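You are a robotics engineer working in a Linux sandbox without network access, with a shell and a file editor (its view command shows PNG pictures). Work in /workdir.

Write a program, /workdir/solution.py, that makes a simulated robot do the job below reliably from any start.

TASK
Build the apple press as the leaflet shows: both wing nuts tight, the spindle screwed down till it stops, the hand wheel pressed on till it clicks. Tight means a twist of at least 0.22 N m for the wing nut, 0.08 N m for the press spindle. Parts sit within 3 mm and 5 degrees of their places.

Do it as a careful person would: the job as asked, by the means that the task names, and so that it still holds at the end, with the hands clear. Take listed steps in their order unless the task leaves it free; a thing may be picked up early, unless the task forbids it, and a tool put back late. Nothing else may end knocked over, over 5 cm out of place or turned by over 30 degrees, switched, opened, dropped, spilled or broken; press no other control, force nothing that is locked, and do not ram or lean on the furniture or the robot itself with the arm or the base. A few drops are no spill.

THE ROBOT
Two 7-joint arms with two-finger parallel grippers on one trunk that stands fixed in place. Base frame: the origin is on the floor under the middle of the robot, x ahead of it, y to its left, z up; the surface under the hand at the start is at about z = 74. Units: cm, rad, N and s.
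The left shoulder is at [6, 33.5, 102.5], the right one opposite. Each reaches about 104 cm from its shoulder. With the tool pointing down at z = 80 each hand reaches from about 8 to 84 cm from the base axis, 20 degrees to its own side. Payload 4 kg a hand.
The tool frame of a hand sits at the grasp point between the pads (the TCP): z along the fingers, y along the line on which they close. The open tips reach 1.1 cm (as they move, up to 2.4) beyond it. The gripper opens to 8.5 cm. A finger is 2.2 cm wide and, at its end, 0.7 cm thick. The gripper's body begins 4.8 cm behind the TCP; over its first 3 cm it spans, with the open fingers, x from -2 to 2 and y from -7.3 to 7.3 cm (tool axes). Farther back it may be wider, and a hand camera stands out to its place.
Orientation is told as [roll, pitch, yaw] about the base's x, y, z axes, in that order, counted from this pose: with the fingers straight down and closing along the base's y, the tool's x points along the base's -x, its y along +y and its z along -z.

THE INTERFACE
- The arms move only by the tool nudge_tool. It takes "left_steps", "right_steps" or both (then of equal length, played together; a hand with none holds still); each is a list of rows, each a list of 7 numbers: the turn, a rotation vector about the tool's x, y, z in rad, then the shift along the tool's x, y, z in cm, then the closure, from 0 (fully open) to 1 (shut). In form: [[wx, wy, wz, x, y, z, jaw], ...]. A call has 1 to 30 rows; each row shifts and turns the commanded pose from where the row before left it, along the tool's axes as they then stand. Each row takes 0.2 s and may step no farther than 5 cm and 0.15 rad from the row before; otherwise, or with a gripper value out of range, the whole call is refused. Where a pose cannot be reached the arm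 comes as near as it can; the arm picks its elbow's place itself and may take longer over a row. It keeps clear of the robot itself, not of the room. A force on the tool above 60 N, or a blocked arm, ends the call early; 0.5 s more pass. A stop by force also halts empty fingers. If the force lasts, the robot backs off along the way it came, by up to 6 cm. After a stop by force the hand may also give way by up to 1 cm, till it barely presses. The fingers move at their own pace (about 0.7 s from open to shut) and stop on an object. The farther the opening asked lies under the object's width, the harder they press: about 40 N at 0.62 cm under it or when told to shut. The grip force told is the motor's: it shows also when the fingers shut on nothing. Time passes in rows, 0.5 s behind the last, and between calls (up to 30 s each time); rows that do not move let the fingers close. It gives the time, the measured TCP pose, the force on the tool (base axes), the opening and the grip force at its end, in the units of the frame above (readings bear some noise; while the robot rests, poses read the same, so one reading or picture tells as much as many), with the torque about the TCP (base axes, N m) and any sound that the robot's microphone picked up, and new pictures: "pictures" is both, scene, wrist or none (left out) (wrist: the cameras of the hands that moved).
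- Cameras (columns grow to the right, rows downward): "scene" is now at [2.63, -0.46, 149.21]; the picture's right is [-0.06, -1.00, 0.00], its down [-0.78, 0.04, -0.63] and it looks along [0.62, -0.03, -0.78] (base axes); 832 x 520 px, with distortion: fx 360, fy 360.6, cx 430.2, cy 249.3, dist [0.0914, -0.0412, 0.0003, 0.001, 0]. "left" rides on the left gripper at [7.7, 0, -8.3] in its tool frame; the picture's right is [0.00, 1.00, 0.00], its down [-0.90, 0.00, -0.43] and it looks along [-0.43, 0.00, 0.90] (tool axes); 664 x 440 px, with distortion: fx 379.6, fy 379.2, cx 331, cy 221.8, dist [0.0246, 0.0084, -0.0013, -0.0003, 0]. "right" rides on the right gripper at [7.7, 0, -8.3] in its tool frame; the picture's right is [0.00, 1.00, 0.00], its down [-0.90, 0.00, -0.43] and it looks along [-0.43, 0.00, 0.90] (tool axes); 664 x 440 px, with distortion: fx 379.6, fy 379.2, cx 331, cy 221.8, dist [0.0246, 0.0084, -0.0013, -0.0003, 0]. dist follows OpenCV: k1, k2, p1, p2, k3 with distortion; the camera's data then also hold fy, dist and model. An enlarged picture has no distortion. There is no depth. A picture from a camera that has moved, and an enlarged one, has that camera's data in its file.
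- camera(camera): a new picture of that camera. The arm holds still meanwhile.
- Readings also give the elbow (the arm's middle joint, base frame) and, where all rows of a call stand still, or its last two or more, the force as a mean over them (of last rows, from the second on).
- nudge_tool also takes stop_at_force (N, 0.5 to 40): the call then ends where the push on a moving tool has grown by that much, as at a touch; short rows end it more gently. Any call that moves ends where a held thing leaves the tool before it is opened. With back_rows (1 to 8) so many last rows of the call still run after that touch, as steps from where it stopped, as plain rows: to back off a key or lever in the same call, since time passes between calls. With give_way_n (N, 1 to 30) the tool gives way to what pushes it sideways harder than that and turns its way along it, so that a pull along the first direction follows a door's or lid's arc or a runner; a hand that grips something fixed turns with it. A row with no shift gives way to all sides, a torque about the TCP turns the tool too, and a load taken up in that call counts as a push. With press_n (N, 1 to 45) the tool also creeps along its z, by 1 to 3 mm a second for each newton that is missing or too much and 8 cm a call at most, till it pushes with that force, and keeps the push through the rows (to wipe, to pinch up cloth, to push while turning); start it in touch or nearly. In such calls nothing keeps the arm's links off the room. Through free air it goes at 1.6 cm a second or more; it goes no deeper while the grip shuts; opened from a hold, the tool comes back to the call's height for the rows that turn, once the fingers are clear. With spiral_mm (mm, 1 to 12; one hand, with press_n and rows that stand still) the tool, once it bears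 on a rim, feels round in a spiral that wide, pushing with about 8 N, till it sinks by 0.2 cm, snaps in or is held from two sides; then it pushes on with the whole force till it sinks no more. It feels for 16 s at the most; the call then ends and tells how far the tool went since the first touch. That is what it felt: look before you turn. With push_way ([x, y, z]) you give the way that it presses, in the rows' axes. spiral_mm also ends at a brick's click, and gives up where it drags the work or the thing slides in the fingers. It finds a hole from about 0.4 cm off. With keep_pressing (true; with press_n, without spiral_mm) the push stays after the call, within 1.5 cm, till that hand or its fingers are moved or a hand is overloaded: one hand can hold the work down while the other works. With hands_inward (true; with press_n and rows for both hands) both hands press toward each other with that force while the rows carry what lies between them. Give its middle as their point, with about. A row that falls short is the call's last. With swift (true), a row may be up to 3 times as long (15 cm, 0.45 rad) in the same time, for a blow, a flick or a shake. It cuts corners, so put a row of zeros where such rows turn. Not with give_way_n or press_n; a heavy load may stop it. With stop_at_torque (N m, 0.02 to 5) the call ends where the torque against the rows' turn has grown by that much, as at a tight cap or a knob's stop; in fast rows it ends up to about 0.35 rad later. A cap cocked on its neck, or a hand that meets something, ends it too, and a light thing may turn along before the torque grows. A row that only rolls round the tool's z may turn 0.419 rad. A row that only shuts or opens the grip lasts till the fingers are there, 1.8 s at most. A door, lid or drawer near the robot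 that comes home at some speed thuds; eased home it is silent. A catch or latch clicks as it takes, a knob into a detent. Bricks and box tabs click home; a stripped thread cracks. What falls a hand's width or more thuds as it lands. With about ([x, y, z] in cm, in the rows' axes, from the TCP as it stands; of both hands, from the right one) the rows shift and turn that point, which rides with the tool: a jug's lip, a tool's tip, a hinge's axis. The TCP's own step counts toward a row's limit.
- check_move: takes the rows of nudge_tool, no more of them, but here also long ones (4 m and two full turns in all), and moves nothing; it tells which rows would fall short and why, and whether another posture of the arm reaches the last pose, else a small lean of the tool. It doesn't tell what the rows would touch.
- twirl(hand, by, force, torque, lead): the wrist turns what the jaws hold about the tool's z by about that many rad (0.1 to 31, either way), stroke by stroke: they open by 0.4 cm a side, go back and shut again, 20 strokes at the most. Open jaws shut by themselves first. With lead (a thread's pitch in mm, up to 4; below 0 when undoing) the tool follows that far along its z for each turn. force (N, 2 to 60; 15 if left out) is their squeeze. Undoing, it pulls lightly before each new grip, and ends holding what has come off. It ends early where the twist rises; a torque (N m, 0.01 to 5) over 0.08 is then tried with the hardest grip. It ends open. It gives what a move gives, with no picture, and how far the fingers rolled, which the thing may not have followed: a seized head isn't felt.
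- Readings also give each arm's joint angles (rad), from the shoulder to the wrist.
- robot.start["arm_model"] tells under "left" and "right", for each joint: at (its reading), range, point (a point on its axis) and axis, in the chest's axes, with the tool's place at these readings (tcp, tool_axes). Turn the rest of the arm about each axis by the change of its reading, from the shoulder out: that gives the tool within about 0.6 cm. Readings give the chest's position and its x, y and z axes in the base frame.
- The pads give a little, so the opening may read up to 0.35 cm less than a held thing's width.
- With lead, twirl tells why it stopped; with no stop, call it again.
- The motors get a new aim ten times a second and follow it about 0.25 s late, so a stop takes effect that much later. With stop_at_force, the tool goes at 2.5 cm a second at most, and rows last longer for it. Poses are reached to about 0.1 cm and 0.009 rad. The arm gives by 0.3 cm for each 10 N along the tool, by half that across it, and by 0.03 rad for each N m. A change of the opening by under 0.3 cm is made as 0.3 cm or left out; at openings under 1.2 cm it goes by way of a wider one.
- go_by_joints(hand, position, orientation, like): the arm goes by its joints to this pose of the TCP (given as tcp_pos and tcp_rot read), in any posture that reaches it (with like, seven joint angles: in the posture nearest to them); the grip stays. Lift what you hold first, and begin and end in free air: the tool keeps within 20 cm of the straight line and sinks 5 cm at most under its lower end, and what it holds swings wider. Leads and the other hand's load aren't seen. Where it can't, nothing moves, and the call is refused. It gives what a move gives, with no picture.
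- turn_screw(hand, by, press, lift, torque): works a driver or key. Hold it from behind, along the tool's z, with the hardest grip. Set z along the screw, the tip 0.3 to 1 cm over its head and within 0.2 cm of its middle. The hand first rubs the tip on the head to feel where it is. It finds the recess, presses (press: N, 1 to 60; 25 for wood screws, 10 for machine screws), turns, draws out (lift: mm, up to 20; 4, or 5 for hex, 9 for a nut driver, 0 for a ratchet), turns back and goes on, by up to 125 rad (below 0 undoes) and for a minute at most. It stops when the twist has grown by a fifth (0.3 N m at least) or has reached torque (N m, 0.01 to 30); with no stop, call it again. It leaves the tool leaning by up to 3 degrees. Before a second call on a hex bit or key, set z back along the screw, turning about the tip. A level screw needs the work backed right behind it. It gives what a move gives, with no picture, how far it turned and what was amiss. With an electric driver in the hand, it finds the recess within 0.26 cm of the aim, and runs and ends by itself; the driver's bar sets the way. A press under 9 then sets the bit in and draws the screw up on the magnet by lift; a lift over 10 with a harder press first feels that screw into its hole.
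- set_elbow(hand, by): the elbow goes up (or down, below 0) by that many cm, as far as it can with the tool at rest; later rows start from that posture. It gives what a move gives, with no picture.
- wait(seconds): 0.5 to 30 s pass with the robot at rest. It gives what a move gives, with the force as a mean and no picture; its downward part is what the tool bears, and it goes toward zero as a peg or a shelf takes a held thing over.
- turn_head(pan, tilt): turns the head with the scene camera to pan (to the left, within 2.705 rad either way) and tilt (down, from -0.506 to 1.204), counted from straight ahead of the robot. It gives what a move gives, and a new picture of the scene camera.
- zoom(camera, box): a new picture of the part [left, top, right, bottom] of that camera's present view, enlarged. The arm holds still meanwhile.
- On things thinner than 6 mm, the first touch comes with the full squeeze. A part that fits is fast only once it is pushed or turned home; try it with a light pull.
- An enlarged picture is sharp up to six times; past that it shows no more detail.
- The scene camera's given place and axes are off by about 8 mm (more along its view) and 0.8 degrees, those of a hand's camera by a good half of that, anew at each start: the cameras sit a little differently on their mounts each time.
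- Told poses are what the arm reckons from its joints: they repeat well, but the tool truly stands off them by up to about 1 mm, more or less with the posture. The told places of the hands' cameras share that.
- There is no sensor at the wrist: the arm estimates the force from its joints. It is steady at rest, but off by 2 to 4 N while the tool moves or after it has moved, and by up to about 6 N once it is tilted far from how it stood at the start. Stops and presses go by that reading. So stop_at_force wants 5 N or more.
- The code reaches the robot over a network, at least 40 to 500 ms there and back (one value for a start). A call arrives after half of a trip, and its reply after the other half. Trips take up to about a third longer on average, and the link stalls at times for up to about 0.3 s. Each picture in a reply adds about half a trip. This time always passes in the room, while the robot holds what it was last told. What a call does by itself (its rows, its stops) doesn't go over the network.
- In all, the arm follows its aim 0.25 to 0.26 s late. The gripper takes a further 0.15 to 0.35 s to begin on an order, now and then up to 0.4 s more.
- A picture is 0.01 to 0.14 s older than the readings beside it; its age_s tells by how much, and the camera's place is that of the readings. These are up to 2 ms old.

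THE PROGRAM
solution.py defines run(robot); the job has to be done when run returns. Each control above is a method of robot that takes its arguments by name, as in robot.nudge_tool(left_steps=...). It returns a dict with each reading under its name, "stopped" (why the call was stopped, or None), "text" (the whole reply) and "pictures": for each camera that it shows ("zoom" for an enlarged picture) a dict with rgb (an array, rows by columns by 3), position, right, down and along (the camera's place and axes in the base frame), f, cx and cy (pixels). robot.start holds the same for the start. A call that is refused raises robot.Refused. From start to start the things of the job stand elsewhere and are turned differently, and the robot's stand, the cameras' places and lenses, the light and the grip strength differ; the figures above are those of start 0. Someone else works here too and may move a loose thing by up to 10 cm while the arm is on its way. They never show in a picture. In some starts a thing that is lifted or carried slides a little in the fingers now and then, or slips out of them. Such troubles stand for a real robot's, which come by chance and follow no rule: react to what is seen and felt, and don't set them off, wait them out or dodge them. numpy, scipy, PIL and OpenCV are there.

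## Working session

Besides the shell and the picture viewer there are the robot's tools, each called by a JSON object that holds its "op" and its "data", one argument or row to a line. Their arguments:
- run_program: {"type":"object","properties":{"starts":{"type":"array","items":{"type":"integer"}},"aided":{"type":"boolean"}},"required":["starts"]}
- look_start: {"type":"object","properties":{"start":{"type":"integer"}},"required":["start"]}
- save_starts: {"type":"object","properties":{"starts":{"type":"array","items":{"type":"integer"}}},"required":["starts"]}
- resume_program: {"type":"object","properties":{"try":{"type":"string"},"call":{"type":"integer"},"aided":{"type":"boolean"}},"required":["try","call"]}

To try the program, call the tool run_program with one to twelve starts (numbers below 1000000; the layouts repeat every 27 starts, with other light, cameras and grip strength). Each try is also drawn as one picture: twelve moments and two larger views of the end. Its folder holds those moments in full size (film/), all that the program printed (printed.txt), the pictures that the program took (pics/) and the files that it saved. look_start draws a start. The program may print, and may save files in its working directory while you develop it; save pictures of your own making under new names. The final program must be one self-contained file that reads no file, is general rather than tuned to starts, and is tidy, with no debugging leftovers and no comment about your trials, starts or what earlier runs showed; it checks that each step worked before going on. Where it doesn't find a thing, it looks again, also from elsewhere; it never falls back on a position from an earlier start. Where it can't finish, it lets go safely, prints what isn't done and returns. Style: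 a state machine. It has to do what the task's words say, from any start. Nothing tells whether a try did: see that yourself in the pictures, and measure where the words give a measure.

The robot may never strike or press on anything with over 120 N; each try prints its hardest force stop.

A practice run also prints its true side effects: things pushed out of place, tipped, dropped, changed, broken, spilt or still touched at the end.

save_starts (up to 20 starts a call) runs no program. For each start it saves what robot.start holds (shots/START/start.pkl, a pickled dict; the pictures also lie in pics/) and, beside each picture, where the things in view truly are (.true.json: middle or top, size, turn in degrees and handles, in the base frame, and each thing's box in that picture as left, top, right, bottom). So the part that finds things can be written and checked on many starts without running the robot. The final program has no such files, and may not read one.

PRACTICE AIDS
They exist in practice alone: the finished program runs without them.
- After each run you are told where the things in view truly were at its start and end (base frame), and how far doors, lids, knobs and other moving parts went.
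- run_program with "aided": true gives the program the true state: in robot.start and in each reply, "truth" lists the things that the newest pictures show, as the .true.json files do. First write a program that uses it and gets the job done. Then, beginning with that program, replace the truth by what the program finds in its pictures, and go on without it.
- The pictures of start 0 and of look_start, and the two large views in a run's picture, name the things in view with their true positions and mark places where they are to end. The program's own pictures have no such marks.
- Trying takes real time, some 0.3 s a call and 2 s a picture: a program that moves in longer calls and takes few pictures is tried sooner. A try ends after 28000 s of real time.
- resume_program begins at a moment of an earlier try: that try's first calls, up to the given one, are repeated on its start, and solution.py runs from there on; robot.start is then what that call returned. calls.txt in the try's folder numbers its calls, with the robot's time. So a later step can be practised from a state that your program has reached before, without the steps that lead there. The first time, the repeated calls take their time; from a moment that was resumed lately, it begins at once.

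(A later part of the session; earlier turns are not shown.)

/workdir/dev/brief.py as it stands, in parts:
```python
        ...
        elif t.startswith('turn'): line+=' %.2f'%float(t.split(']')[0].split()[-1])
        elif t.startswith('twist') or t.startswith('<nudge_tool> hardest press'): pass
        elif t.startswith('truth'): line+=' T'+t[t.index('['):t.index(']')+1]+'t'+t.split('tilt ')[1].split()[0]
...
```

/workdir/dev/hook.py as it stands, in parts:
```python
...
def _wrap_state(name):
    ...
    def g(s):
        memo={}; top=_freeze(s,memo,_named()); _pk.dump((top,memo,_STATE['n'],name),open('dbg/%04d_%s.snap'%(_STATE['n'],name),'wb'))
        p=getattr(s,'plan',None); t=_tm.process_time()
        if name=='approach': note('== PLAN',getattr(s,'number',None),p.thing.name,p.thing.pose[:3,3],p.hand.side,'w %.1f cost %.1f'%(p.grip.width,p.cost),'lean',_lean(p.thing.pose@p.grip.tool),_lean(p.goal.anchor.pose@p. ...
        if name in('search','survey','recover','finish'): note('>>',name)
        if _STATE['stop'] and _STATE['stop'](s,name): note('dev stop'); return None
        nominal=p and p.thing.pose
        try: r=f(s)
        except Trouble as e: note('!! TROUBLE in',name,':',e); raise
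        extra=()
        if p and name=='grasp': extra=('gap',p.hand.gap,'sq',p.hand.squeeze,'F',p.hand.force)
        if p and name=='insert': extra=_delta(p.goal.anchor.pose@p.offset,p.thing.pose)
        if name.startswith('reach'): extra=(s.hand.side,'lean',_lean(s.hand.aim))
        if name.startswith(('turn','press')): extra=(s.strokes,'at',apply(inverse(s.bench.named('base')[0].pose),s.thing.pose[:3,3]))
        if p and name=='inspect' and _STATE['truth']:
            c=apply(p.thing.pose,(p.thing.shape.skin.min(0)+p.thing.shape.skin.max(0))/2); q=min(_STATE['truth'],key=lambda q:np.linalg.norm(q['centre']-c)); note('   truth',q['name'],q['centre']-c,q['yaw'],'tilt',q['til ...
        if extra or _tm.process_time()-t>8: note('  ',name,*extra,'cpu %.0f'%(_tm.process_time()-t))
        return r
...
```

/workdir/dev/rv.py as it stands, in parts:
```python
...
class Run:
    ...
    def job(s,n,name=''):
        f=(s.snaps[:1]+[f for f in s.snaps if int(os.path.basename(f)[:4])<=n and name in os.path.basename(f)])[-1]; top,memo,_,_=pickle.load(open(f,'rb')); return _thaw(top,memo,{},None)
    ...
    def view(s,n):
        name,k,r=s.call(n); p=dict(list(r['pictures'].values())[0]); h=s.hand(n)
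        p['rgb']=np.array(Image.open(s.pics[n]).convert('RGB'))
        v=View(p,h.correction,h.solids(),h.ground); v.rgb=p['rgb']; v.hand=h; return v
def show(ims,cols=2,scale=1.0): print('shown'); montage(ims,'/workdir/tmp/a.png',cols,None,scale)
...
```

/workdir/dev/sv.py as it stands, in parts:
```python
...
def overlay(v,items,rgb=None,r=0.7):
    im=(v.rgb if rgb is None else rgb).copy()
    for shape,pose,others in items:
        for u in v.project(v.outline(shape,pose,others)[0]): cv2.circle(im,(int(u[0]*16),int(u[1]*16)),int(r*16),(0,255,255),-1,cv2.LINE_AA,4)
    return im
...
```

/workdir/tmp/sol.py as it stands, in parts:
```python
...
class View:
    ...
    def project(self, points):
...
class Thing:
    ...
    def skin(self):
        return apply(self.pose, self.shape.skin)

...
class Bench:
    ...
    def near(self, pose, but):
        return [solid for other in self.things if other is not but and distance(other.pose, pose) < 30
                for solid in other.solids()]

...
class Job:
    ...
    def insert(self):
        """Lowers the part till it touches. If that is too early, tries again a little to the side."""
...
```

{"op": "run_program", "data": {
  "starts": [14,17,18,19,21,22],
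  "aided": true
}}

```text
start 14: the program ran to its end; ended at 1143 s after 616 calls; force stops 0; side effects: none; picture: runs/022_start14/film.png
truly, at the start (base frame, cm): steel juice cup middle [78.0, -32.3, 75.8], turned 85.0 degrees; juice pan middle [66.5, -16.0, 75.3], turned -90.0 degrees; basket stave middle [48.7, 46.7, 79.1], turned -80.0 degrees; basket stave middle [49.4, 42.7, 79.1], turned -80.0 degrees; basket stave middle [50.1, 38.8, 79.1], turned -80.0 degrees; basket stave middle [50.8, 34.8, 79.1], turned -80.0 degrees; basket stave middle [51.5, 30.9, 79.1], turned -80.0 degrees; basket stave middle [53.6, 47.5, 79.1], turned -80.0 degrees; basket stave middle [54.3, 43.6, 79.1], turned -80.0 degrees; basket stave middle [55.0, 39.7, 79.1], turned -80.0 degrees; basket stave middle [55.7, 35.7, 79.1], turned -80.0 degrees; basket stave middle [56.4, 31.8, 79.1], turned -80.0 degrees; basket hoop middle [73.2, 33.2, 74.9], turned 42.0 degrees; pressing plate middle [67.6, 54.0, 78.3], turned 17.0 degrees; cross beam middle [51.0, -17.4, 75.0], turned -91.0 degrees; wing nut middle [83.4, -12.4, 74.7], turned 49.0 degrees
truly, at the end (base frame, cm): steel juice cup middle [55.8, 10.0, 77.0], turned 84.0 degrees; juice pan middle [66.0, 10.0, 80.9], turned -91.0 degrees; basket stave middle [69.0, 14.9, 84.5], turned 161.0 degrees; basket stave middle [63.5, -7.9, 74.4], turned -91.0 degrees; basket stave middle [71.5, 6.8, 84.5], turned -127.0 degrees; basket stave middle [68.9, 5.0, 84.5], turned 17.0 degrees; basket stave middle [72.6, 9.9, 84.5], turned -91.0 degrees; basket stave middle [63.1, 12.1, 86.1], turned 144.0 degrees; basket stave middle [63.1, 7.0, 84.5], turned 126.0 degrees; basket stave middle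 [65.9, 14.9, 84.5], turned 18.0 degrees; basket stave middle [65.7, 5.0, 84.5], turned -19.0 degrees; basket stave middle [71.6, 12.9, 84.5], turned 125.0 degrees; basket hoop middle [73.2, 33.2, 74.9], turned 42.0 degrees; pressing plate middle [67.6, 54.0, 78.3], turned 17.0 degrees; cross beam middle [51.0, -17.4, 75.0], turned -91.0 degrees; wing nut middle [83.4, -12.4, 74.7], turned 49.0 degrees
Not done: stave, hoop, plate, beam, nut, spindle, wheel. Last trouble: the stave cannot be brought to its place.

start 17: the program ran to its end; ended at 1278 s after 705 calls; force stops 0; side effects: none; picture: runs/022_start17/film.png
truly, at the start (base frame, cm): steel juice cup middle [87.1, -39.3, 75.8], turned -163.0 degrees; juice pan middle [71.9, -30.4, 75.3], turned -99.0 degrees; basket stave middle [47.8, 28.5, 79.1], turned -88.0 degrees; basket stave middle [48.0, 24.5, 79.1], turned -88.0 degrees; basket stave middle [48.1, 20.5, 79.1], turned -88.0 degrees; basket stave middle [48.3, 16.5, 79.1], turned -88.0 degrees; basket stave middle [48.4, 12.5, 79.1], turned -88.0 degrees; basket stave middle [52.8, 28.7, 79.1], turned -88.0 degrees; basket stave middle [53.0, 24.7, 79.1], turned -88.0 degrees; basket stave middle [53.1, 20.7, 79.1], turned -88.0 degrees; basket stave middle [53.3, 16.7, 79.1], turned -88.0 degrees; basket stave middle [53.4, 12.7, 79.1], turned -88.0 degrees; basket hoop middle [65.3, 17.3, 74.9], turned -105.0 degrees; pressing plate middle [72.7, 34.1, 78.3], turned 104.0 degrees; cross beam middle [54.6, -34.9, 75.0], turned 97.0 degrees; wing nut middle [78.7, -16.6, 74.7], turned 77.0 degrees
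truly, at the end (base frame, cm): steel juice cup middle [55.7, -4.9, 77.0], turned -158.0 degrees; juice pan middle [66.0, -5.0, 80.9], turned -90.0 degrees; basket stave middle [63.1, -8.0, 84.5], turned -54.0 degrees; basket stave middle [65.7, -9.9, 84.5], turned 162.0 degrees; basket stave middle [71.5, -8.1, 84.5], turned -126.0 degrees; basket stave middle [69.0, -0.1, 84.5], turned -18.0 degrees; basket stave middle [68.9, -9.9, 84.5], turned -162.0 degrees; basket stave middle [63.1, -2.0, 84.5], turned 54.0 degrees; basket stave middle [52.7, 24.7, 79.1], turned -89.0 degrees; basket stave middle [65.8, -0.1, 84.5], turned 18.0 degrees; basket stave middle [71.6, -1.9, 84.5], turned -54.0 degrees; basket stave middle [72.6, -5.0, 84.5], turned -90.0 degrees; basket hoop middle [65.3, 17.3, 74.9], turned -105.0 degrees; pressing plate middle [72.7, 34.1, 78.3], turned 104.0 degrees; cross beam middle [54.6, -34.9, 75.0], turned 97.0 degrees; wing nut middle [78.7, -16.6, 74.7], turned 77.0 degrees
Not done: stave, hoop, plate, beam, nut, spindle, wheel. Last trouble: the stave cannot be brought to its place.

start 18: the program ran to its end; ended at 1003 s after 515 calls; force stops 0; side effects: none; picture: runs/022_start18/film.png
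truly, at the start (base frame, cm): steel juice cup middle [58.3, -43.5, 75.8], turned 174.0 degrees; juice pan middle [69.6, -18.7, 75.3], turned -86.0 degrees; basket stave middle [50.4, 42.1, 79.1], turned -80.0 degrees; basket stave middle [51.2, 38.1, 79.1], turned -80.0 degrees; basket stave middle [51.9, 34.2, 79.1], turned -80.0 degrees; basket stave middle [52.6, 30.3, 79.1], turned -80.0 degrees; basket stave middle [53.3, 26.3, 79.1], turned -80.0 degrees; basket stave middle [55.4, 43.0, 79.1], turned -80.0 degrees; basket stave middle [56.1, 39.0, 79.1], turned -80.0 degrees; basket stave middle [56.8, 35.1, 79.1], turned -80.0 degrees; basket stave middle [57.5, 31.2, 79.1], turned -80.0 degrees; basket stave middle [58.2, 27.2, 79.1], turned -80.0 degrees; basket hoop middle [73.4, 28.6, 74.9], turned -82.0 degrees; pressing plate middle [83.7, 50.0, 78.3], turned 19.0 degrees; cross beam middle [48.0, -22.9, 75.0], turned -85.0 degrees; wing nut middle [83.2, -19.4, 74.7], turned -91.0 degrees
truly, at the end (base frame, cm): steel juice cup middle [55.9, 5.0, 77.0], turned 111.0 degrees; juice pan middle [66.1, 5.2, 80.9], turned -89.0 degrees; basket stave middle [65.9, 10.1, 84.5], turned -162.0 degrees; basket stave middle [71.7, 8.3, 84.5], turned -54.0 degrees; basket stave middle [71.7, 2.2, 84.5], turned 54.0 degrees; basket stave middle [69.1, 10.1, 84.5], turned -17.0 degrees; basket stave middle [53.4, 26.4, 79.1], turned -81.0 degrees; basket stave middle [67.5, 11.8, 82.8], turned -140.0 degrees; basket stave middle [66.0, 0.2, 84.5], turned -18.0 degrees; basket stave middle [69.0, -3.5, 81.3], turned 64.0 degrees; basket stave middle [69.2, 0.2, 84.5], turned 19.0 degrees; basket stave middle [72.7, 5.2, 84.5], turned -90.0 degrees; basket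 hoop middle [73.4, 28.6, 74.9], turned -82.0 degrees; pressing plate middle [83.7, 50.0, 78.3], turned 19.0 degrees; cross beam middle [48.0, -22.9, 75.0], turned -85.0 degrees; wing nut middle [83.2, -19.4, 74.7], turned -91.0 degrees
Not done: stave, hoop, plate, beam, nut, spindle, wheel. Last trouble: the stave cannot be brought to its place.

start 19: the program ran to its end; ended at 1158 s after 592 calls; force stops 0; side effects: none; picture: runs/022_start19/film.png
truly, at the start (base frame, cm): steel juice cup middle [55.7, -48.5, 75.8], turned 126.0 degrees; juice pan middle [65.4, -24.9, 75.3], turned -82.0 degrees; basket stave middle [57.2, 39.2, 79.1], turned -112.0 degrees; basket stave middle [55.7, 35.5, 79.1], turned -112.0 degrees; basket stave middle [54.2, 31.8, 79.1], turned -112.0 degrees; basket stave middle [52.7, 28.1, 79.1], turned -112.0 degrees; basket stave middle [51.2, 24.4, 79.1], turned -112.0 degrees; basket stave middle [61.9, 37.4, 79.1], turned -112.0 degrees; basket stave middle [60.4, 33.6, 79.1], turned -112.0 degrees; basket stave middle [58.8, 29.9, 79.1], turned -112.0 degrees; basket stave middle [57.3, 26.2, 79.1], turned -112.0 degrees; basket stave middle [55.8, 22.5, 79.1], turned -112.0 degrees; basket hoop middle [75.9, 26.1, 74.9], turned -70.0 degrees; pressing plate middle [84.4, 41.2, 78.3], turned 78.0 degrees; cross beam middle [50.7, -28.1, 75.0], turned -94.0 degrees; wing nut middle [47.0, -5.6, 74.7], turned 153.0 degrees
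truly, at the end (base frame, cm): steel juice cup middle [55.8, 0.0, 77.0], turned -130.0 degrees; juice pan middle [66.1, -0.1, 80.9], turned -90.0 degrees; basket stave middle [63.7, -13.7, 74.4], turned -87.0 degrees; basket stave middle [63.3, -3.1, 84.5], turned 126.0 degrees; basket stave middle [63.3, 3.0, 84.5], turned -126.0 degrees; basket stave middle [71.8, -3.1, 84.5], turned -127.0 degrees; basket stave middle [69.2, -5.0, 84.5], turned 18.0 degrees; basket stave middle [69.1, 4.9, 84.5], turned 162.0 degrees; basket stave middle [71.8, 2.9, 84.5], turned 126.0 degrees; basket stave middle [65.9, -5.0, 84.5], turned 162.0 degrees; basket stave middle [66.0, 4.9, 84.5], turned -162.0 degrees; basket stave middle [72.7, -0.1, 84.5], turned -90.0 degrees; basket hoop middle [75.9, 26.1, 74.9], turned -70.0 degrees; pressing plate middle [84.4, 41.2, 78.3], turned 78.0 degrees; cross beam middle [50.7, -28.1, 75.0], turned -94.0 degrees; wing nut middle [47.0, -5.6, 74.7], turned 153.0 degrees
Not done: stave, hoop, plate, beam, nut, spindle, wheel. Last trouble: the stave cannot be brought to its place.

start 21: the program ran to its end; ended at 1073 s after 458 calls; force stops 0; side effects: none; picture: runs/022_start21/film.png
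truly, at the start (base frame, cm): steel juice cup middle [57.7, -44.3, 75.8], turned 140.0 degrees; juice pan middle [74.2, -18.9, 75.3], turned -89.0 degrees; basket stave middle [53.0, 41.9, 79.1], turned -88.0 degrees; basket stave middle [53.2, 37.9, 79.1], turned -88.0 degrees; basket stave middle [53.4, 33.9, 79.1], turned -88.0 degrees; basket stave middle [53.5, 29.9, 79.1], turned -88.0 degrees; basket stave middle [53.7, 25.9, 79.1], turned -88.0 degrees; basket stave middle [58.0, 42.1, 79.1], turned -88.0 degrees; basket stave middle [58.2, 38.1, 79.1], turned -88.0 degrees; basket stave middle [58.4, 34.1, 79.1], turned -88.0 degrees; basket stave middle [58.5, 30.1, 79.1], turned -88.0 degrees; basket stave middle [58.7, 26.1, 79.1], turned -88.0 degrees; basket hoop middle [72.0, 26.4, 74.9], turned 97.0 degrees; pressing plate middle [72.2, 46.6, 78.3], turned 80.0 degrees; cross beam middle [48.2, -23.0, 75.0], turned -87.0 degrees; wing nut middle [48.4, -0.5, 74.7], turned -67.0 degrees
truly, at the end (base frame, cm): steel juice cup middle [55.9, 5.0, 77.0], turned -138.0 degrees; juice pan middle [66.0, 5.0, 80.9], turned -90.0 degrees; basket stave middle [65.9, 10.0, 84.5], turned -162.0 degrees; basket stave middle [71.7, 1.9, 84.5], turned -126.0 degrees; basket stave middle [53.4, 33.9, 79.1], turned -88.0 degrees; basket stave middle [69.0, 9.9, 84.5], turned -18.0 degrees; basket stave middle [69.0, 0.0, 84.5], turned 18.0 degrees; basket stave middle [65.8, 0.0, 84.5], turned 162.0 degrees; basket stave middle [58.0, 38.1, 79.1], turned -87.0 degrees; basket stave middle [63.2, 2.0, 84.5], turned -54.0 degrees; basket stave middle [71.6, 8.0, 84.5], turned -54.0 degrees; basket stave middle [72.6, 5.0, 84.5], turned -90.0 degrees; basket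 hoop middle [72.0, 26.4, 74.9], turned 97.0 degrees; pressing plate middle [72.2, 46.6, 78.3], turned 80.0 degrees; cross beam middle [48.2, -23.0, 75.0], turned -87.0 degrees; wing nut middle [48.4, -0.5, 74.7], turned -67.0 degrees
Not done: stave, hoop, plate, beam, nut, spindle, wheel. Last trouble: the stave cannot be brought to its place.

start 22: the program ran to its end; ended at 1058 s after 570 calls; force stops 0; side effects: none; picture: runs/022_start22/film.png
truly, at the start (base frame, cm): steel juice cup middle [74.7, -42.5, 75.8], turned -7.0 degrees; juice pan middle [67.4, -23.7, 75.3], turned -102.0 degrees; basket stave middle [49.8, 34.4, 79.1], turned -82.0 degrees; basket stave middle [50.4, 30.4, 79.1], turned -82.0 degrees; basket stave middle [51.0, 26.5, 79.1], turned -82.0 degrees; basket stave middle [51.5, 22.5, 79.1], turned -82.0 degrees; basket stave middle [52.1, 18.5, 79.1], turned -82.0 degrees; basket stave middle [54.8, 35.1, 79.1], turned -82.0 degrees; basket stave middle [55.3, 31.1, 79.1], turned -82.0 degrees; basket stave middle [55.9, 27.2, 79.1], turned -82.0 degrees; basket stave middle [56.5, 23.2, 79.1], turned -82.0 degrees; basket stave middle [57.0, 19.2, 79.1], turned -82.0 degrees; basket hoop middle [72.8, 25.7, 74.9], turned 138.0 degrees; pressing plate middle [59.8, 49.8, 78.3], turned 155.0 degrees; cross beam middle [50.6, -35.5, 75.0], turned -84.0 degrees; wing nut middle [47.9, -3.5, 74.7], turned -108.0 degrees
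truly, at the end (base frame, cm): steel juice cup middle [55.9, 0.0, 77.0], turned -5.0 degrees; juice pan middle [66.2, 0.0, 80.9], turned -90.0 degrees; basket stave middle [63.4, 3.1, 84.5], turned -126.0 degrees; basket stave middle [65.9, 5.0, 84.5], turned 18.0 degrees; basket stave middle [71.8, -3.0, 84.5], turned -126.0 degrees; basket stave middle [69.2, 5.0, 84.5], turned -18.0 degrees; basket stave middle [69.2, -4.9, 84.5], turned -162.0 degrees; basket stave middle [63.4, -3.0, 84.5], turned -54.0 degrees; basket stave middle [66.0, -4.9, 84.5], turned -18.0 degrees; basket stave middle [71.8, 3.1, 84.5], turned -54.0 degrees; basket stave middle [72.8, 0.0, 84.5], turned -90.0 degrees; basket stave middle [54.2, -19.8, 74.4], turned -151.0 degrees; basket hoop middle [72.8, 25.7, 74.9], turned 138.0 degrees; pressing plate middle [59.8, 49.8, 78.3], turned 155.0 degrees; cross beam middle [50.6, -35.5, 75.0], turned -84.0 degrees; wing nut middle [47.9, -3.5, 74.7], turned -108.0 degrees
Not done: stave, hoop, plate, beam, nut, spindle, wheel. Last trouble: the stave cannot be brought to its place.
```

```bash
cd /workdir; python3 dev/brief.py 022 | sed -e 's/ T\[[^]]*\]t[0-9]*//g' -e 's/<nudge_tool> //g' -e 's/!! TROUBLE in //g' | cut -c1-520 | grep -v "^[0-9]* [a-z]* [LR][0-9/]* [a-z.0-9 i-]*$"
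```

```text
# 022_start14
 ~3.15 ~1.27 |16 >> survey ~0.41
35 cup R15/15 c.98 c.90 |45 heard: thud F [1.6 0.2 0.8] T [-0.05 0.18 -0.09] |46 ## DROP cup [77.95 -32.3 90.08] gap 3.82 |46 carry : dropped |47 >> search c.01 |55 hunt cup [86.74 -27.17 75.89] tilt 3 truth steel juice cup [-0.04 0.07 -0.09] tilt 0
94 sta L28/28 s.99 s.98 |106 ## DROP stave [71.7 10.08 90.81] gap 0.00 |106 carry : dropped |107 >> search s.22 |116 hunt stave [67.31 5.50 79.97] tilt 73 truth juice pan [-1.11 4.49 0.93] tilt 0
116 sta L28/28 s.96 s.97 |126 heard: thud F [-0.5 -1.5 -1.2] T [0.05 -0.22 -0.12] s.74 p.92 i-0.01 s.84
153 sta L4/4 s.96 s.91 |164 ## DROP stave [48.76 46.87 87.53] gap 0.00 |164 carry : dropped |165 >> search s.53 |173 hunt stave [48.69 46.67 78.51] tilt 178 truth basket stave [-0.09 0.02 0.58] tilt 1
193 sta L12/12 s.93 s.97 |204 ## DROP stave [49.93 38.78 87.49] gap 0.00 |204 carry : dropped |205 >> search s.18 |213 hunt stave [50.95 38.82 78.49] tilt 12 truth basket stave [-0.15 0.07 0.61] tilt 13
233 sta L12/12 s.92 s.99 |243 heard: thud F [-2.6 -0.3 -0.5] T [-0.07 -0.55 -0.04] |244 ## DROP stave [73.25 14.69 89.14] gap 0.00 |244 carry : dropped |245 >> search ~0.77 s.36 |255 hunt stave [84.24 12.82 74.45] tilt 90 truth basket stave [-0.14 0.07 -0.05] tilt 90 |255 search cpu 8
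255 sta* L22/68 s.96 s.83 s.90 p.07 i0.04 s.85
331 sta L4/4 s.98 s.95 |341 heard: thud F [-1.7 1.1 -0.2] T [-0.25 -0.52 -0.16] |342 ## DROP stave [63.47 11.58 98.13] gap 0.00 |342 carry : dropped |343 >> search s.23 |352 hunt stave [84.94 8.01 75.20] tilt 81 truth basket stave [-0.14 -0.01 -0.80] tilt 90 |352 search cpu 8
352 sta* L31/22 s.74 s.57 |359 grasp : the fingers missed the stave |361 >> search s.65
370 sta* L31/22 s.74 s.50 |377 grasp : the fingers missed the stave |379 >> search s.66
388 sta* L30/22 s.82 s.51 |395 stopped in row 2 (left hand): the held thing left the tool F [-1.6 -0.2 0.2] T [-0.23 -0.56 -0.13] |395 grasp : the fingers missed the stave |397 >> search s.60
406 sta* L30/22 s.76 s.49 |413 stopped in row 2 (left hand): the held thing left the tool F [-1.3 0.4 -0.8] T [-0.28 -0.62 -0.4] |413 grasp : the fingers missed the stave |415 >> search s.63
424 sta* L30/22 s.75 s.48 |431 stopped in row 1 (left hand): the held thing left the tool F [-1.4 0.2 4.1] T [-0.26 -0.5 -0.24] |431 grasp : the fingers missed the stave |433 >> search s.66
442 sta* L29/22 s.75 s.55 s.69 i0.62 s.67
461 sta L4/4 s.94 s.91 s.62 p.56 i0.07 s.87 |483 choose : the stave cannot be brought to its place |483 >> survey ~0.44 |501 choose : the stave cannot be brought to its place |501 >> survey |519 choose : the stave cannot be brought to its place |519 >> survey ~0.57 ~0.64 |539 choose : the stave cannot be brought to its place |539 >> survey |557 choose : the stave cannot be brought to its place |557 >> survey ~0.71 ~0.63 |577 choose : the stave cannot be brought to its place |577 >> survey |595 choose : the stave ca
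# 022_start17
 ~2.58 ~0.73 |15 >> survey ~0.41
34 cup R28/28 c.94 c.93 |45 ## DROP cup [87.02 -39.33 84.04] gap 3.80 |45 carry : dropped |46 >> search c.06 |55 hunt cup [90.71 -37.68 76.24] tilt 14 truth steel juice cup [-0.31 0.08 -0.44] tilt 0
55 cup R28/15 c.56 c.40 c.48 b.50 |97 insert : the cup does not go in c.63 i-0.14 c.48
110 cup R48/40 c.46 c.36 c.28 b.57 |151 insert : the cup does not go in c.50 i0.06 c.40
165 cup R66/52 c.37 c.44 |174 right hand out of reach, approached as far as the arm can: row 19 (row 19: joint 7 at its end (1 is at the shoulder); |175 right hand out of reach, approached as far as the arm can: row 1 (row 1: joint 7 at its end (1 is at the shoulder); s |175 carry : the right hand was stopped on its way c.45 i0.34 c.30 |187 inspect : the cup is not seen where it should be |188 >> search ~2.76 c.63
199 cup R39/28 c.19 |202 approach : the cup is not seen where it should be |203 >> search c.63
233 pan R0/0 p.87 p.82 |245 ## DROP pan [72.96 -30.30 84.68] gap 0.00 |245 carry : dropped |246 >> search p.77
293 sta R4/4 s.85 s.94 |303 ## DROP stave [48.55 12.66 87.53] gap 0.00 |303 carry : dropped |304 >> search s.49 |313 hunt stave [48.11 12.14 78.58] tilt 7 truth basket stave [0.38 0.35 0.51] tilt 0 |313 search cpu 8
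313 sta R7/0 s.73 s.53 s.76 p.58 i0.94 s.17 |332 inspect : the stave is not seen where it should be |333 >> search b.68 s.27 |342 hunt stave [66.10 -8.85 82.32] tilt 92 truth basket stave [-0.00 0.15 0.07] tilt 87 |342 search cpu 9
342 sta* R32/56 s.61 s.75 s.76 p.95 i1.13 s.37
360 sta* L59/28 ~0.72 s.61 s.58 s.95 i0.18 s.62
500 sta L12/12 s.86 s.91 |510 ## DROP stave [52.71 24.48 87.51] gap 0.00 |510 carry : dropped |511 >> search s.49 |519 hunt stave [49.79 18.00 79.28] tilt 38 truth basket stave [3.00 6.69 -0.18] tilt 1 |519 search cpu 8
519 sta L31/22 s.55 s.29 |525 grasp : the fingers missed the stave |527 >> search s.27 |536 hunt stave [53.70 14.60 76.07] tilt 92 truth basket stave [-0.90 10.09 3.02] tilt 1 |536 search cpu 9
554 sta L4/4 s.93 s.78 s.73 p.89 i0.12 s.92 |572 choose : the stave cannot be brought to its place |572 >> survey ~0.90 |590 choose : the stave cannot be brought to its place |590 >> survey |608 choose : the stave cannot be brought to its place |608 >> survey ~0.62 ~0.71 |628 choose : the stave cannot be brought to its place |628 >> survey |646 choose : the stave cannot be brought to its place |646 >> survey ~0.65 ~0.65 |666 choose : the stave cannot be brought to its place |666 >> survey |684 choose : the stave ca
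# 022_start18
 ~0.19 ~0.37 |16 >> survey ~0.41
35 cup R0/0 c.95 c.91 |45 heard: thud F [0.5 -0.6 0.2] T [0.06 -0.01 0.16] |46 ## DROP cup [60.15 -5.52 90.94] gap 3.76 |46 carry : dropped |47 >> search c.49 |56 hunt cup [61.33 -10.10 75.8] tilt 0 truth steel juice cup [-0.03 0.00 0.] tilt 0
75 pan R0/0 p.97 p.89 |87 ## DROP pan [70.60 -18.77 83.02] gap 0.00 |87 carry : dropped |88 >> search p.87
116 sta L34/34 s.96 s.94 |128 ## DROP stave [58.28 27.34 87.16] gap 0.00 |128 carry : dropped |129 >> search s.39 |137 hunt stave [58.35 27.20 78.51] tilt 1 truth basket stave [-0.05 -0.00 0.58] tilt 0
155 sta L12/12 s.99 s.87 |166 ## DROP stave [53.39 26.44 87.52] gap 0.00 |166 carry : dropped |167 >> search s.44 |175 hunt stave [73.49 14.37 82.9] tilt 147 truth basket stave [-0.79 -9.17 1.6] tilt 0
175 sta L11/28 s.26 |177 approach : the stave is not seen where it should be |178 >> search ~0.89 s.14 |188 hunt stave [94.03 1.96 86.99] tilt 163 truth basket stave [-21.33 3.23 -2.49] tilt 0 |188 search cpu 8
188 sta* L46/62 s.43 s.34 |194 grasp : the fingers missed the stave |196 >> search s.33 |204 hunt stave [89.84 -3.60 79.43] tilt 99 truth wing nut [-6.64 -15.79 -4.73] tilt 90
244 sta* L0/0 s.93 s.86 s.83 p.84 i0.06 s.87
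301 sta L8/8 s.98 s.94 |312 ## DROP stave [65.08 0.52 92.32] gap 0.00 |312 carry : dropped |313 >> search ~0.43 s.43 |323 hunt stave [63.33 4.05 79.98] tilt 73 truth juice pan [2.76 1.04 0.91] tilt 0 |323 search cpu 8
342 sta L4/4 s.97 s.91 |352 heard: thud F [1. 0.3 3.9] T [0.08 0.21 0.01] |353 ## DROP stave [63.97 10.91 101.84] gap 0.00 |353 carry : dropped |354 >> search s.39 |363 hunt stave [59.06 11.14 76.44] tilt 96 truth steel juice cup [-3.16 -6.14 0.55] tilt 0
363 sta L4/4 s.96 s.90 s.82 p.83 i0.03 s.58 |381 choose : the stave cannot be brought to its place |381 >> survey ~0.59 |399 choose : the stave cannot be brought to its place |399 >> survey ~0.42 |418 choose : the stave cannot be brought to its place |418 >> survey ~0.63 |437 choose : the stave cannot be brought to its place |437 >> survey ~0.63 |456 choose : the stave cannot be brought to its place |456 >> survey ~0.62 |475 choose : the stave cannot be brought to its place |475 >> survey ~0.59 |494 choose : the st
# 022_start19
 ~3.08 ~3.04 |15 >> survey ~0.44
92 sta R12/12 s.82 s.93 |103 ## DROP stave [69.13 -4.96 89.54] gap 0.00 |103 carry : dropped |104 >> search s.45 |113 hunt stave [74.61 -18.08 74.45] tilt 90 truth basket stave [-0.11 -0.01 -0.05] tilt 90
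113 sta* R28/62 s.90 s.87 s.73 p.53 i-0.05 s.61
134 sta L28/28 ~0.43 s.83 s.90 s.82 p.80 i0.05 s.49
152 sta L12/12 s.90 s.90 |162 heard: thud F [0.7 0.4 -0.1] T [0.07 -0.05 -0.29] |163 ## DROP stave [66.95 11.31 101.41] gap 0.00 |163 carry : dropped |164 >> search s.20 |173 hunt stave [66.20 19.60 74.45] tilt 90 truth basket stave [0.19 0.09 -0.05] tilt 90 |173 search cpu 8
173 sta* L28/62 s.80 s.95 s.92 p.89 i0.10 s.73
193 sta* R63/28 s.84 s.74 s.84 i-0.08 s.73
251 sta L15/15 ~0.84 s.87 s.96 s.80 p.86 i0.05 s.87
311 sta L8/8 s.89 s.95 |321 heard: thud F [0.8 0. -1.8] T [0.2 0.11 -0.05] |322 ## DROP stave [63.23 21.17 93.73] gap 0.00 |322 carry : dropped |323 >> search s.01 |331 hunt stave [57.31 15.67 74.45] tilt 90 truth basket stave [0.08 0.02 -0.05] tilt 90 |331 search cpu 9
331 sta* R28/62 s.94 s.86 s.71 p.57 i-0.06 s.54
352 sta* R61/28 ~0.48 s.67 s.95 s.98 i0.08 s.51
373 sta L64/26 s.85 s.85 |386 heard: thud|stopped in row 14 (left hand): the held thing left the tool F [0.5 -0.4 -1.6] T [0.46 -0.3 -0.03] |386 carry : the left hand was stopped on its way |387 >> search s.16 |398 hunt stave [63.75 -13.79 74.89] tilt 90 truth basket stave [-0.05 0.09 -0.49] tilt 90 |398 search cpu 9
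418 sta L4/4 s.90 s.89 |427 heard: thud, thud F [0.7 0.3 -1.7] T [0.12 0.04 -0.28] |428 ## DROP stave [59.37 5.21 105.45] gap 0.00 |428 carry : dropped |429 >> search ~0.54 s.28 |439 hunt stave [54.72 11.92 74.45] tilt 90 truth basket stave [0.17 -0.02 -0.05] tilt 90 |439 search cpu 9
439 sta L40/50 s.95 s.89 s.89 p.67 i0.88 s.97 |458 choose : the stave cannot be brought to its place |458 >> survey ~0.69 |477 choose : the stave cannot be brought to its place |477 >> survey |495 choose : the stave cannot be brought to its place |495 >> survey ~0.53 ~0.67 |515 choose : the stave cannot be brought to its place |515 >> survey |533 choose : the stave cannot be brought to its place |533 >> survey ~0.68 ~0.66 |553 choose : the stave cannot be brought to its place |553 >> survey |571 choose : the stave 
# 022_start21
 ~1.04 ~0.41 |16 >> survey
34 cup R0/0 c.95 c.97 |45 ## DROP cup [57.52 -44.19 85.26] gap 3.81 |45 carry : dropped |46 >> search c.06 |55 hunt cup [56.98 -47.00 75.8] tilt 0 truth steel juice cup [0.01 0.00 0.] tilt 0
74 pan R0/0 p.93 p.82 |86 heard: thud F [0.9 -1.3 0.] T [0.32 0.08 -0.06] |87 ## DROP pan [74.70 -18.96 98.09] gap 0.00 |87 carry : dropped |88 >> search p.83
174 sta* L0/0 s.98 s.90 |185 ## DROP stave [53.27 33.79 87.52] gap 0.00 |185 carry : dropped |186 >> search s.51 |194 hunt stave [63.13 15.41 76.13] tilt 93 truth basket stave [5.76 -5.41 8.36] tilt 0
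194 sta* L0/0 s.97 s.87 s.78 p.74 i0.00 s.96
287 sta L4/4 s.99 s.94 |298 ## DROP stave [58.07 38.14 87.45] gap 0.00 |298 carry : dropped |299 >> search s.46 |307 hunt stave [55.70 40.01 74.45] tilt 90 truth basket stave [2.29 -1.91 4.65] tilt 1
307 sta L4/4 s.98 s.95 s.85 p.74 i0.06 s.95 |325 choose : the stave cannot be brought to its place |325 >> survey ~0.41 |343 choose : the stave cannot be brought to its place |343 >> survey |361 choose : the stave cannot be brought to its place |361 >> survey ~0.50 ~0.62 |381 choose : the stave cannot be brought to its place |381 >> survey |399 choose : the stave cannot be brought to its place |399 >> survey ~0.70 ~0.60 |419 choose : the stave cannot be brought to its place |419 >> survey |437 choose : the stave ca
# 022_start22
 ~0.50 ~0.75 |16 >> survey ~0.43
35 cup R8/8 c.97 c.94 |46 ## DROP cup [74.62 -42.55 84.37] gap 3.83 |46 carry : dropped |47 >> search c.04 |56 hunt cup [80.27 -41.23 75.96] tilt 5 truth steel juice cup [-0.07 0.03 -0.16] tilt 0
75 pan R0/0 p.92 p.85 |87 ## DROP pan [68.37 -23.78 82.97] gap 0.00 |87 carry : dropped |88 >> search p.71
116 sta R40/40 s.98 s.00 |126 ## DROP stave [57.58 14.92 86.99] gap 0.00 |126 carry : dropped |127 >> search s.25 |137 hunt stave [58.23 17.81 77.47] tilt 90 truth basket stave [-0.03 0.08 0.02] tilt 90
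137 sta* L28/62 s.89 s.84 s.98 p.88 i0.05 s.53
157 sta* L39/52 s.95 s.78 s.90 i-0.13 s.89
177 sta R40/40 ~0.99 s.97 s.99 s.88 p.91 i-0.00 s.94
201 sta R12/12 s.96 s.95 |210 heard: thud F [0.3 -1.2 -1.3] T [0.29 -0.06 -0.11] |211 ## DROP stave [54.01 15.47 89.54] gap 0.00 |211 carry : dropped |212 >> search s.13 |221 hunt stave [52.80 20.08 79.42] tilt 151 truth basket stave [-0.00 0.11 -0.02] tilt 29
320 sta L8/8 s.98 s.87 |330 ## DROP stave [61.06 16.22 92.19] gap 0.00 |330 carry : dropped |331 >> search ~0.56 s.16 |341 hunt stave [57.28 12.78 74.45] tilt 90 truth basket stave [-0.08 0.11 -0.05] tilt 90 |341 search cpu 8
341 sta* L28/62 s.89 s.95 s.94 p.56 i-0.00 s.70
360 sta R12/12 ~1.44 s.83 s.86 s.76 p.88 i0.34 s.87
398 sta L4/4 s.95 s.96 |407 heard: thud F [-0.9 0.4 1.8] T [0.04 -0.03 -0.11] |408 ## DROP stave [61.74 3.93 94.43] gap 0.00 |408 carry : dropped |409 >> search s.47 |418 hunt stave [65.70 1.68 82.11] tilt 91 truth basket stave [-0.00 0.11 -0.11] tilt 90 |418 search cpu 8
418 sta L53/38 s.91 s.80 s.83 p.80 i0.79 s.78 |436 choose : the stave cannot be brought to its place |436 >> survey ~0.49 |454 choose : the stave cannot be brought to its place |454 >> survey ~0.44 |473 choose : the stave cannot be brought to its place |473 >> survey ~0.64 |492 choose : the stave cannot be brought to its place |492 >> survey ~0.67 |511 choose : the stave cannot be brought to its place |511 >> survey ~0.62 |530 choose : the stave cannot be brought to its place |530 >> survey ~0.66 |549 choose : the 
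```

```bash
cd /workdir; cat > tmp/t19.py <<'E'
import sys; sys.path.insert(0,'/workdir/dev')
from rv import *
ims=[]
for a in sys.argv[1:]:
    name,n0=a.split(':'); R=Run(name); f=[f for f in R.snaps if 'search' in f and int(os.path.basename(f)[:4])>=int(n0)][0]; n=int(os.path.basename(f)[:4]); j=R.job(n,'search')
    n1=min(m for m in [int(os.path.basename(f)[:4]) for f in R.snaps] if m>n); j2=R.job(n1); th=[t for t in j2.bench.things if not t.carrier and t.name==j.thing.name] or [j.thing]
    c=th[-1].skin().mean(0); c=np.r_[c[:2],80]
    for k in [k for k in sorted(R.pics) if n<k<=n1][::2]:
        v=R.view(k); u=v.project(c); im=overlay(v,[(t.shape,t.pose,j2.bench.near(t.pose,t)) for t in th],r=0.3)
        ims.append(cv2.resize(cv2.getRectSubPix(im,(260,260),(float(u[0]),float(u[1]))),None,fx=1.4,fy=1.4))
show(ims,4,1)
E
python3 tmp/t19.py 022_start14:107 022_start14:343 022_start18:313 022_start18:354 022_start19:387 022_start22:409 022_start17:46 022_start17:333
```

```text
shown
```

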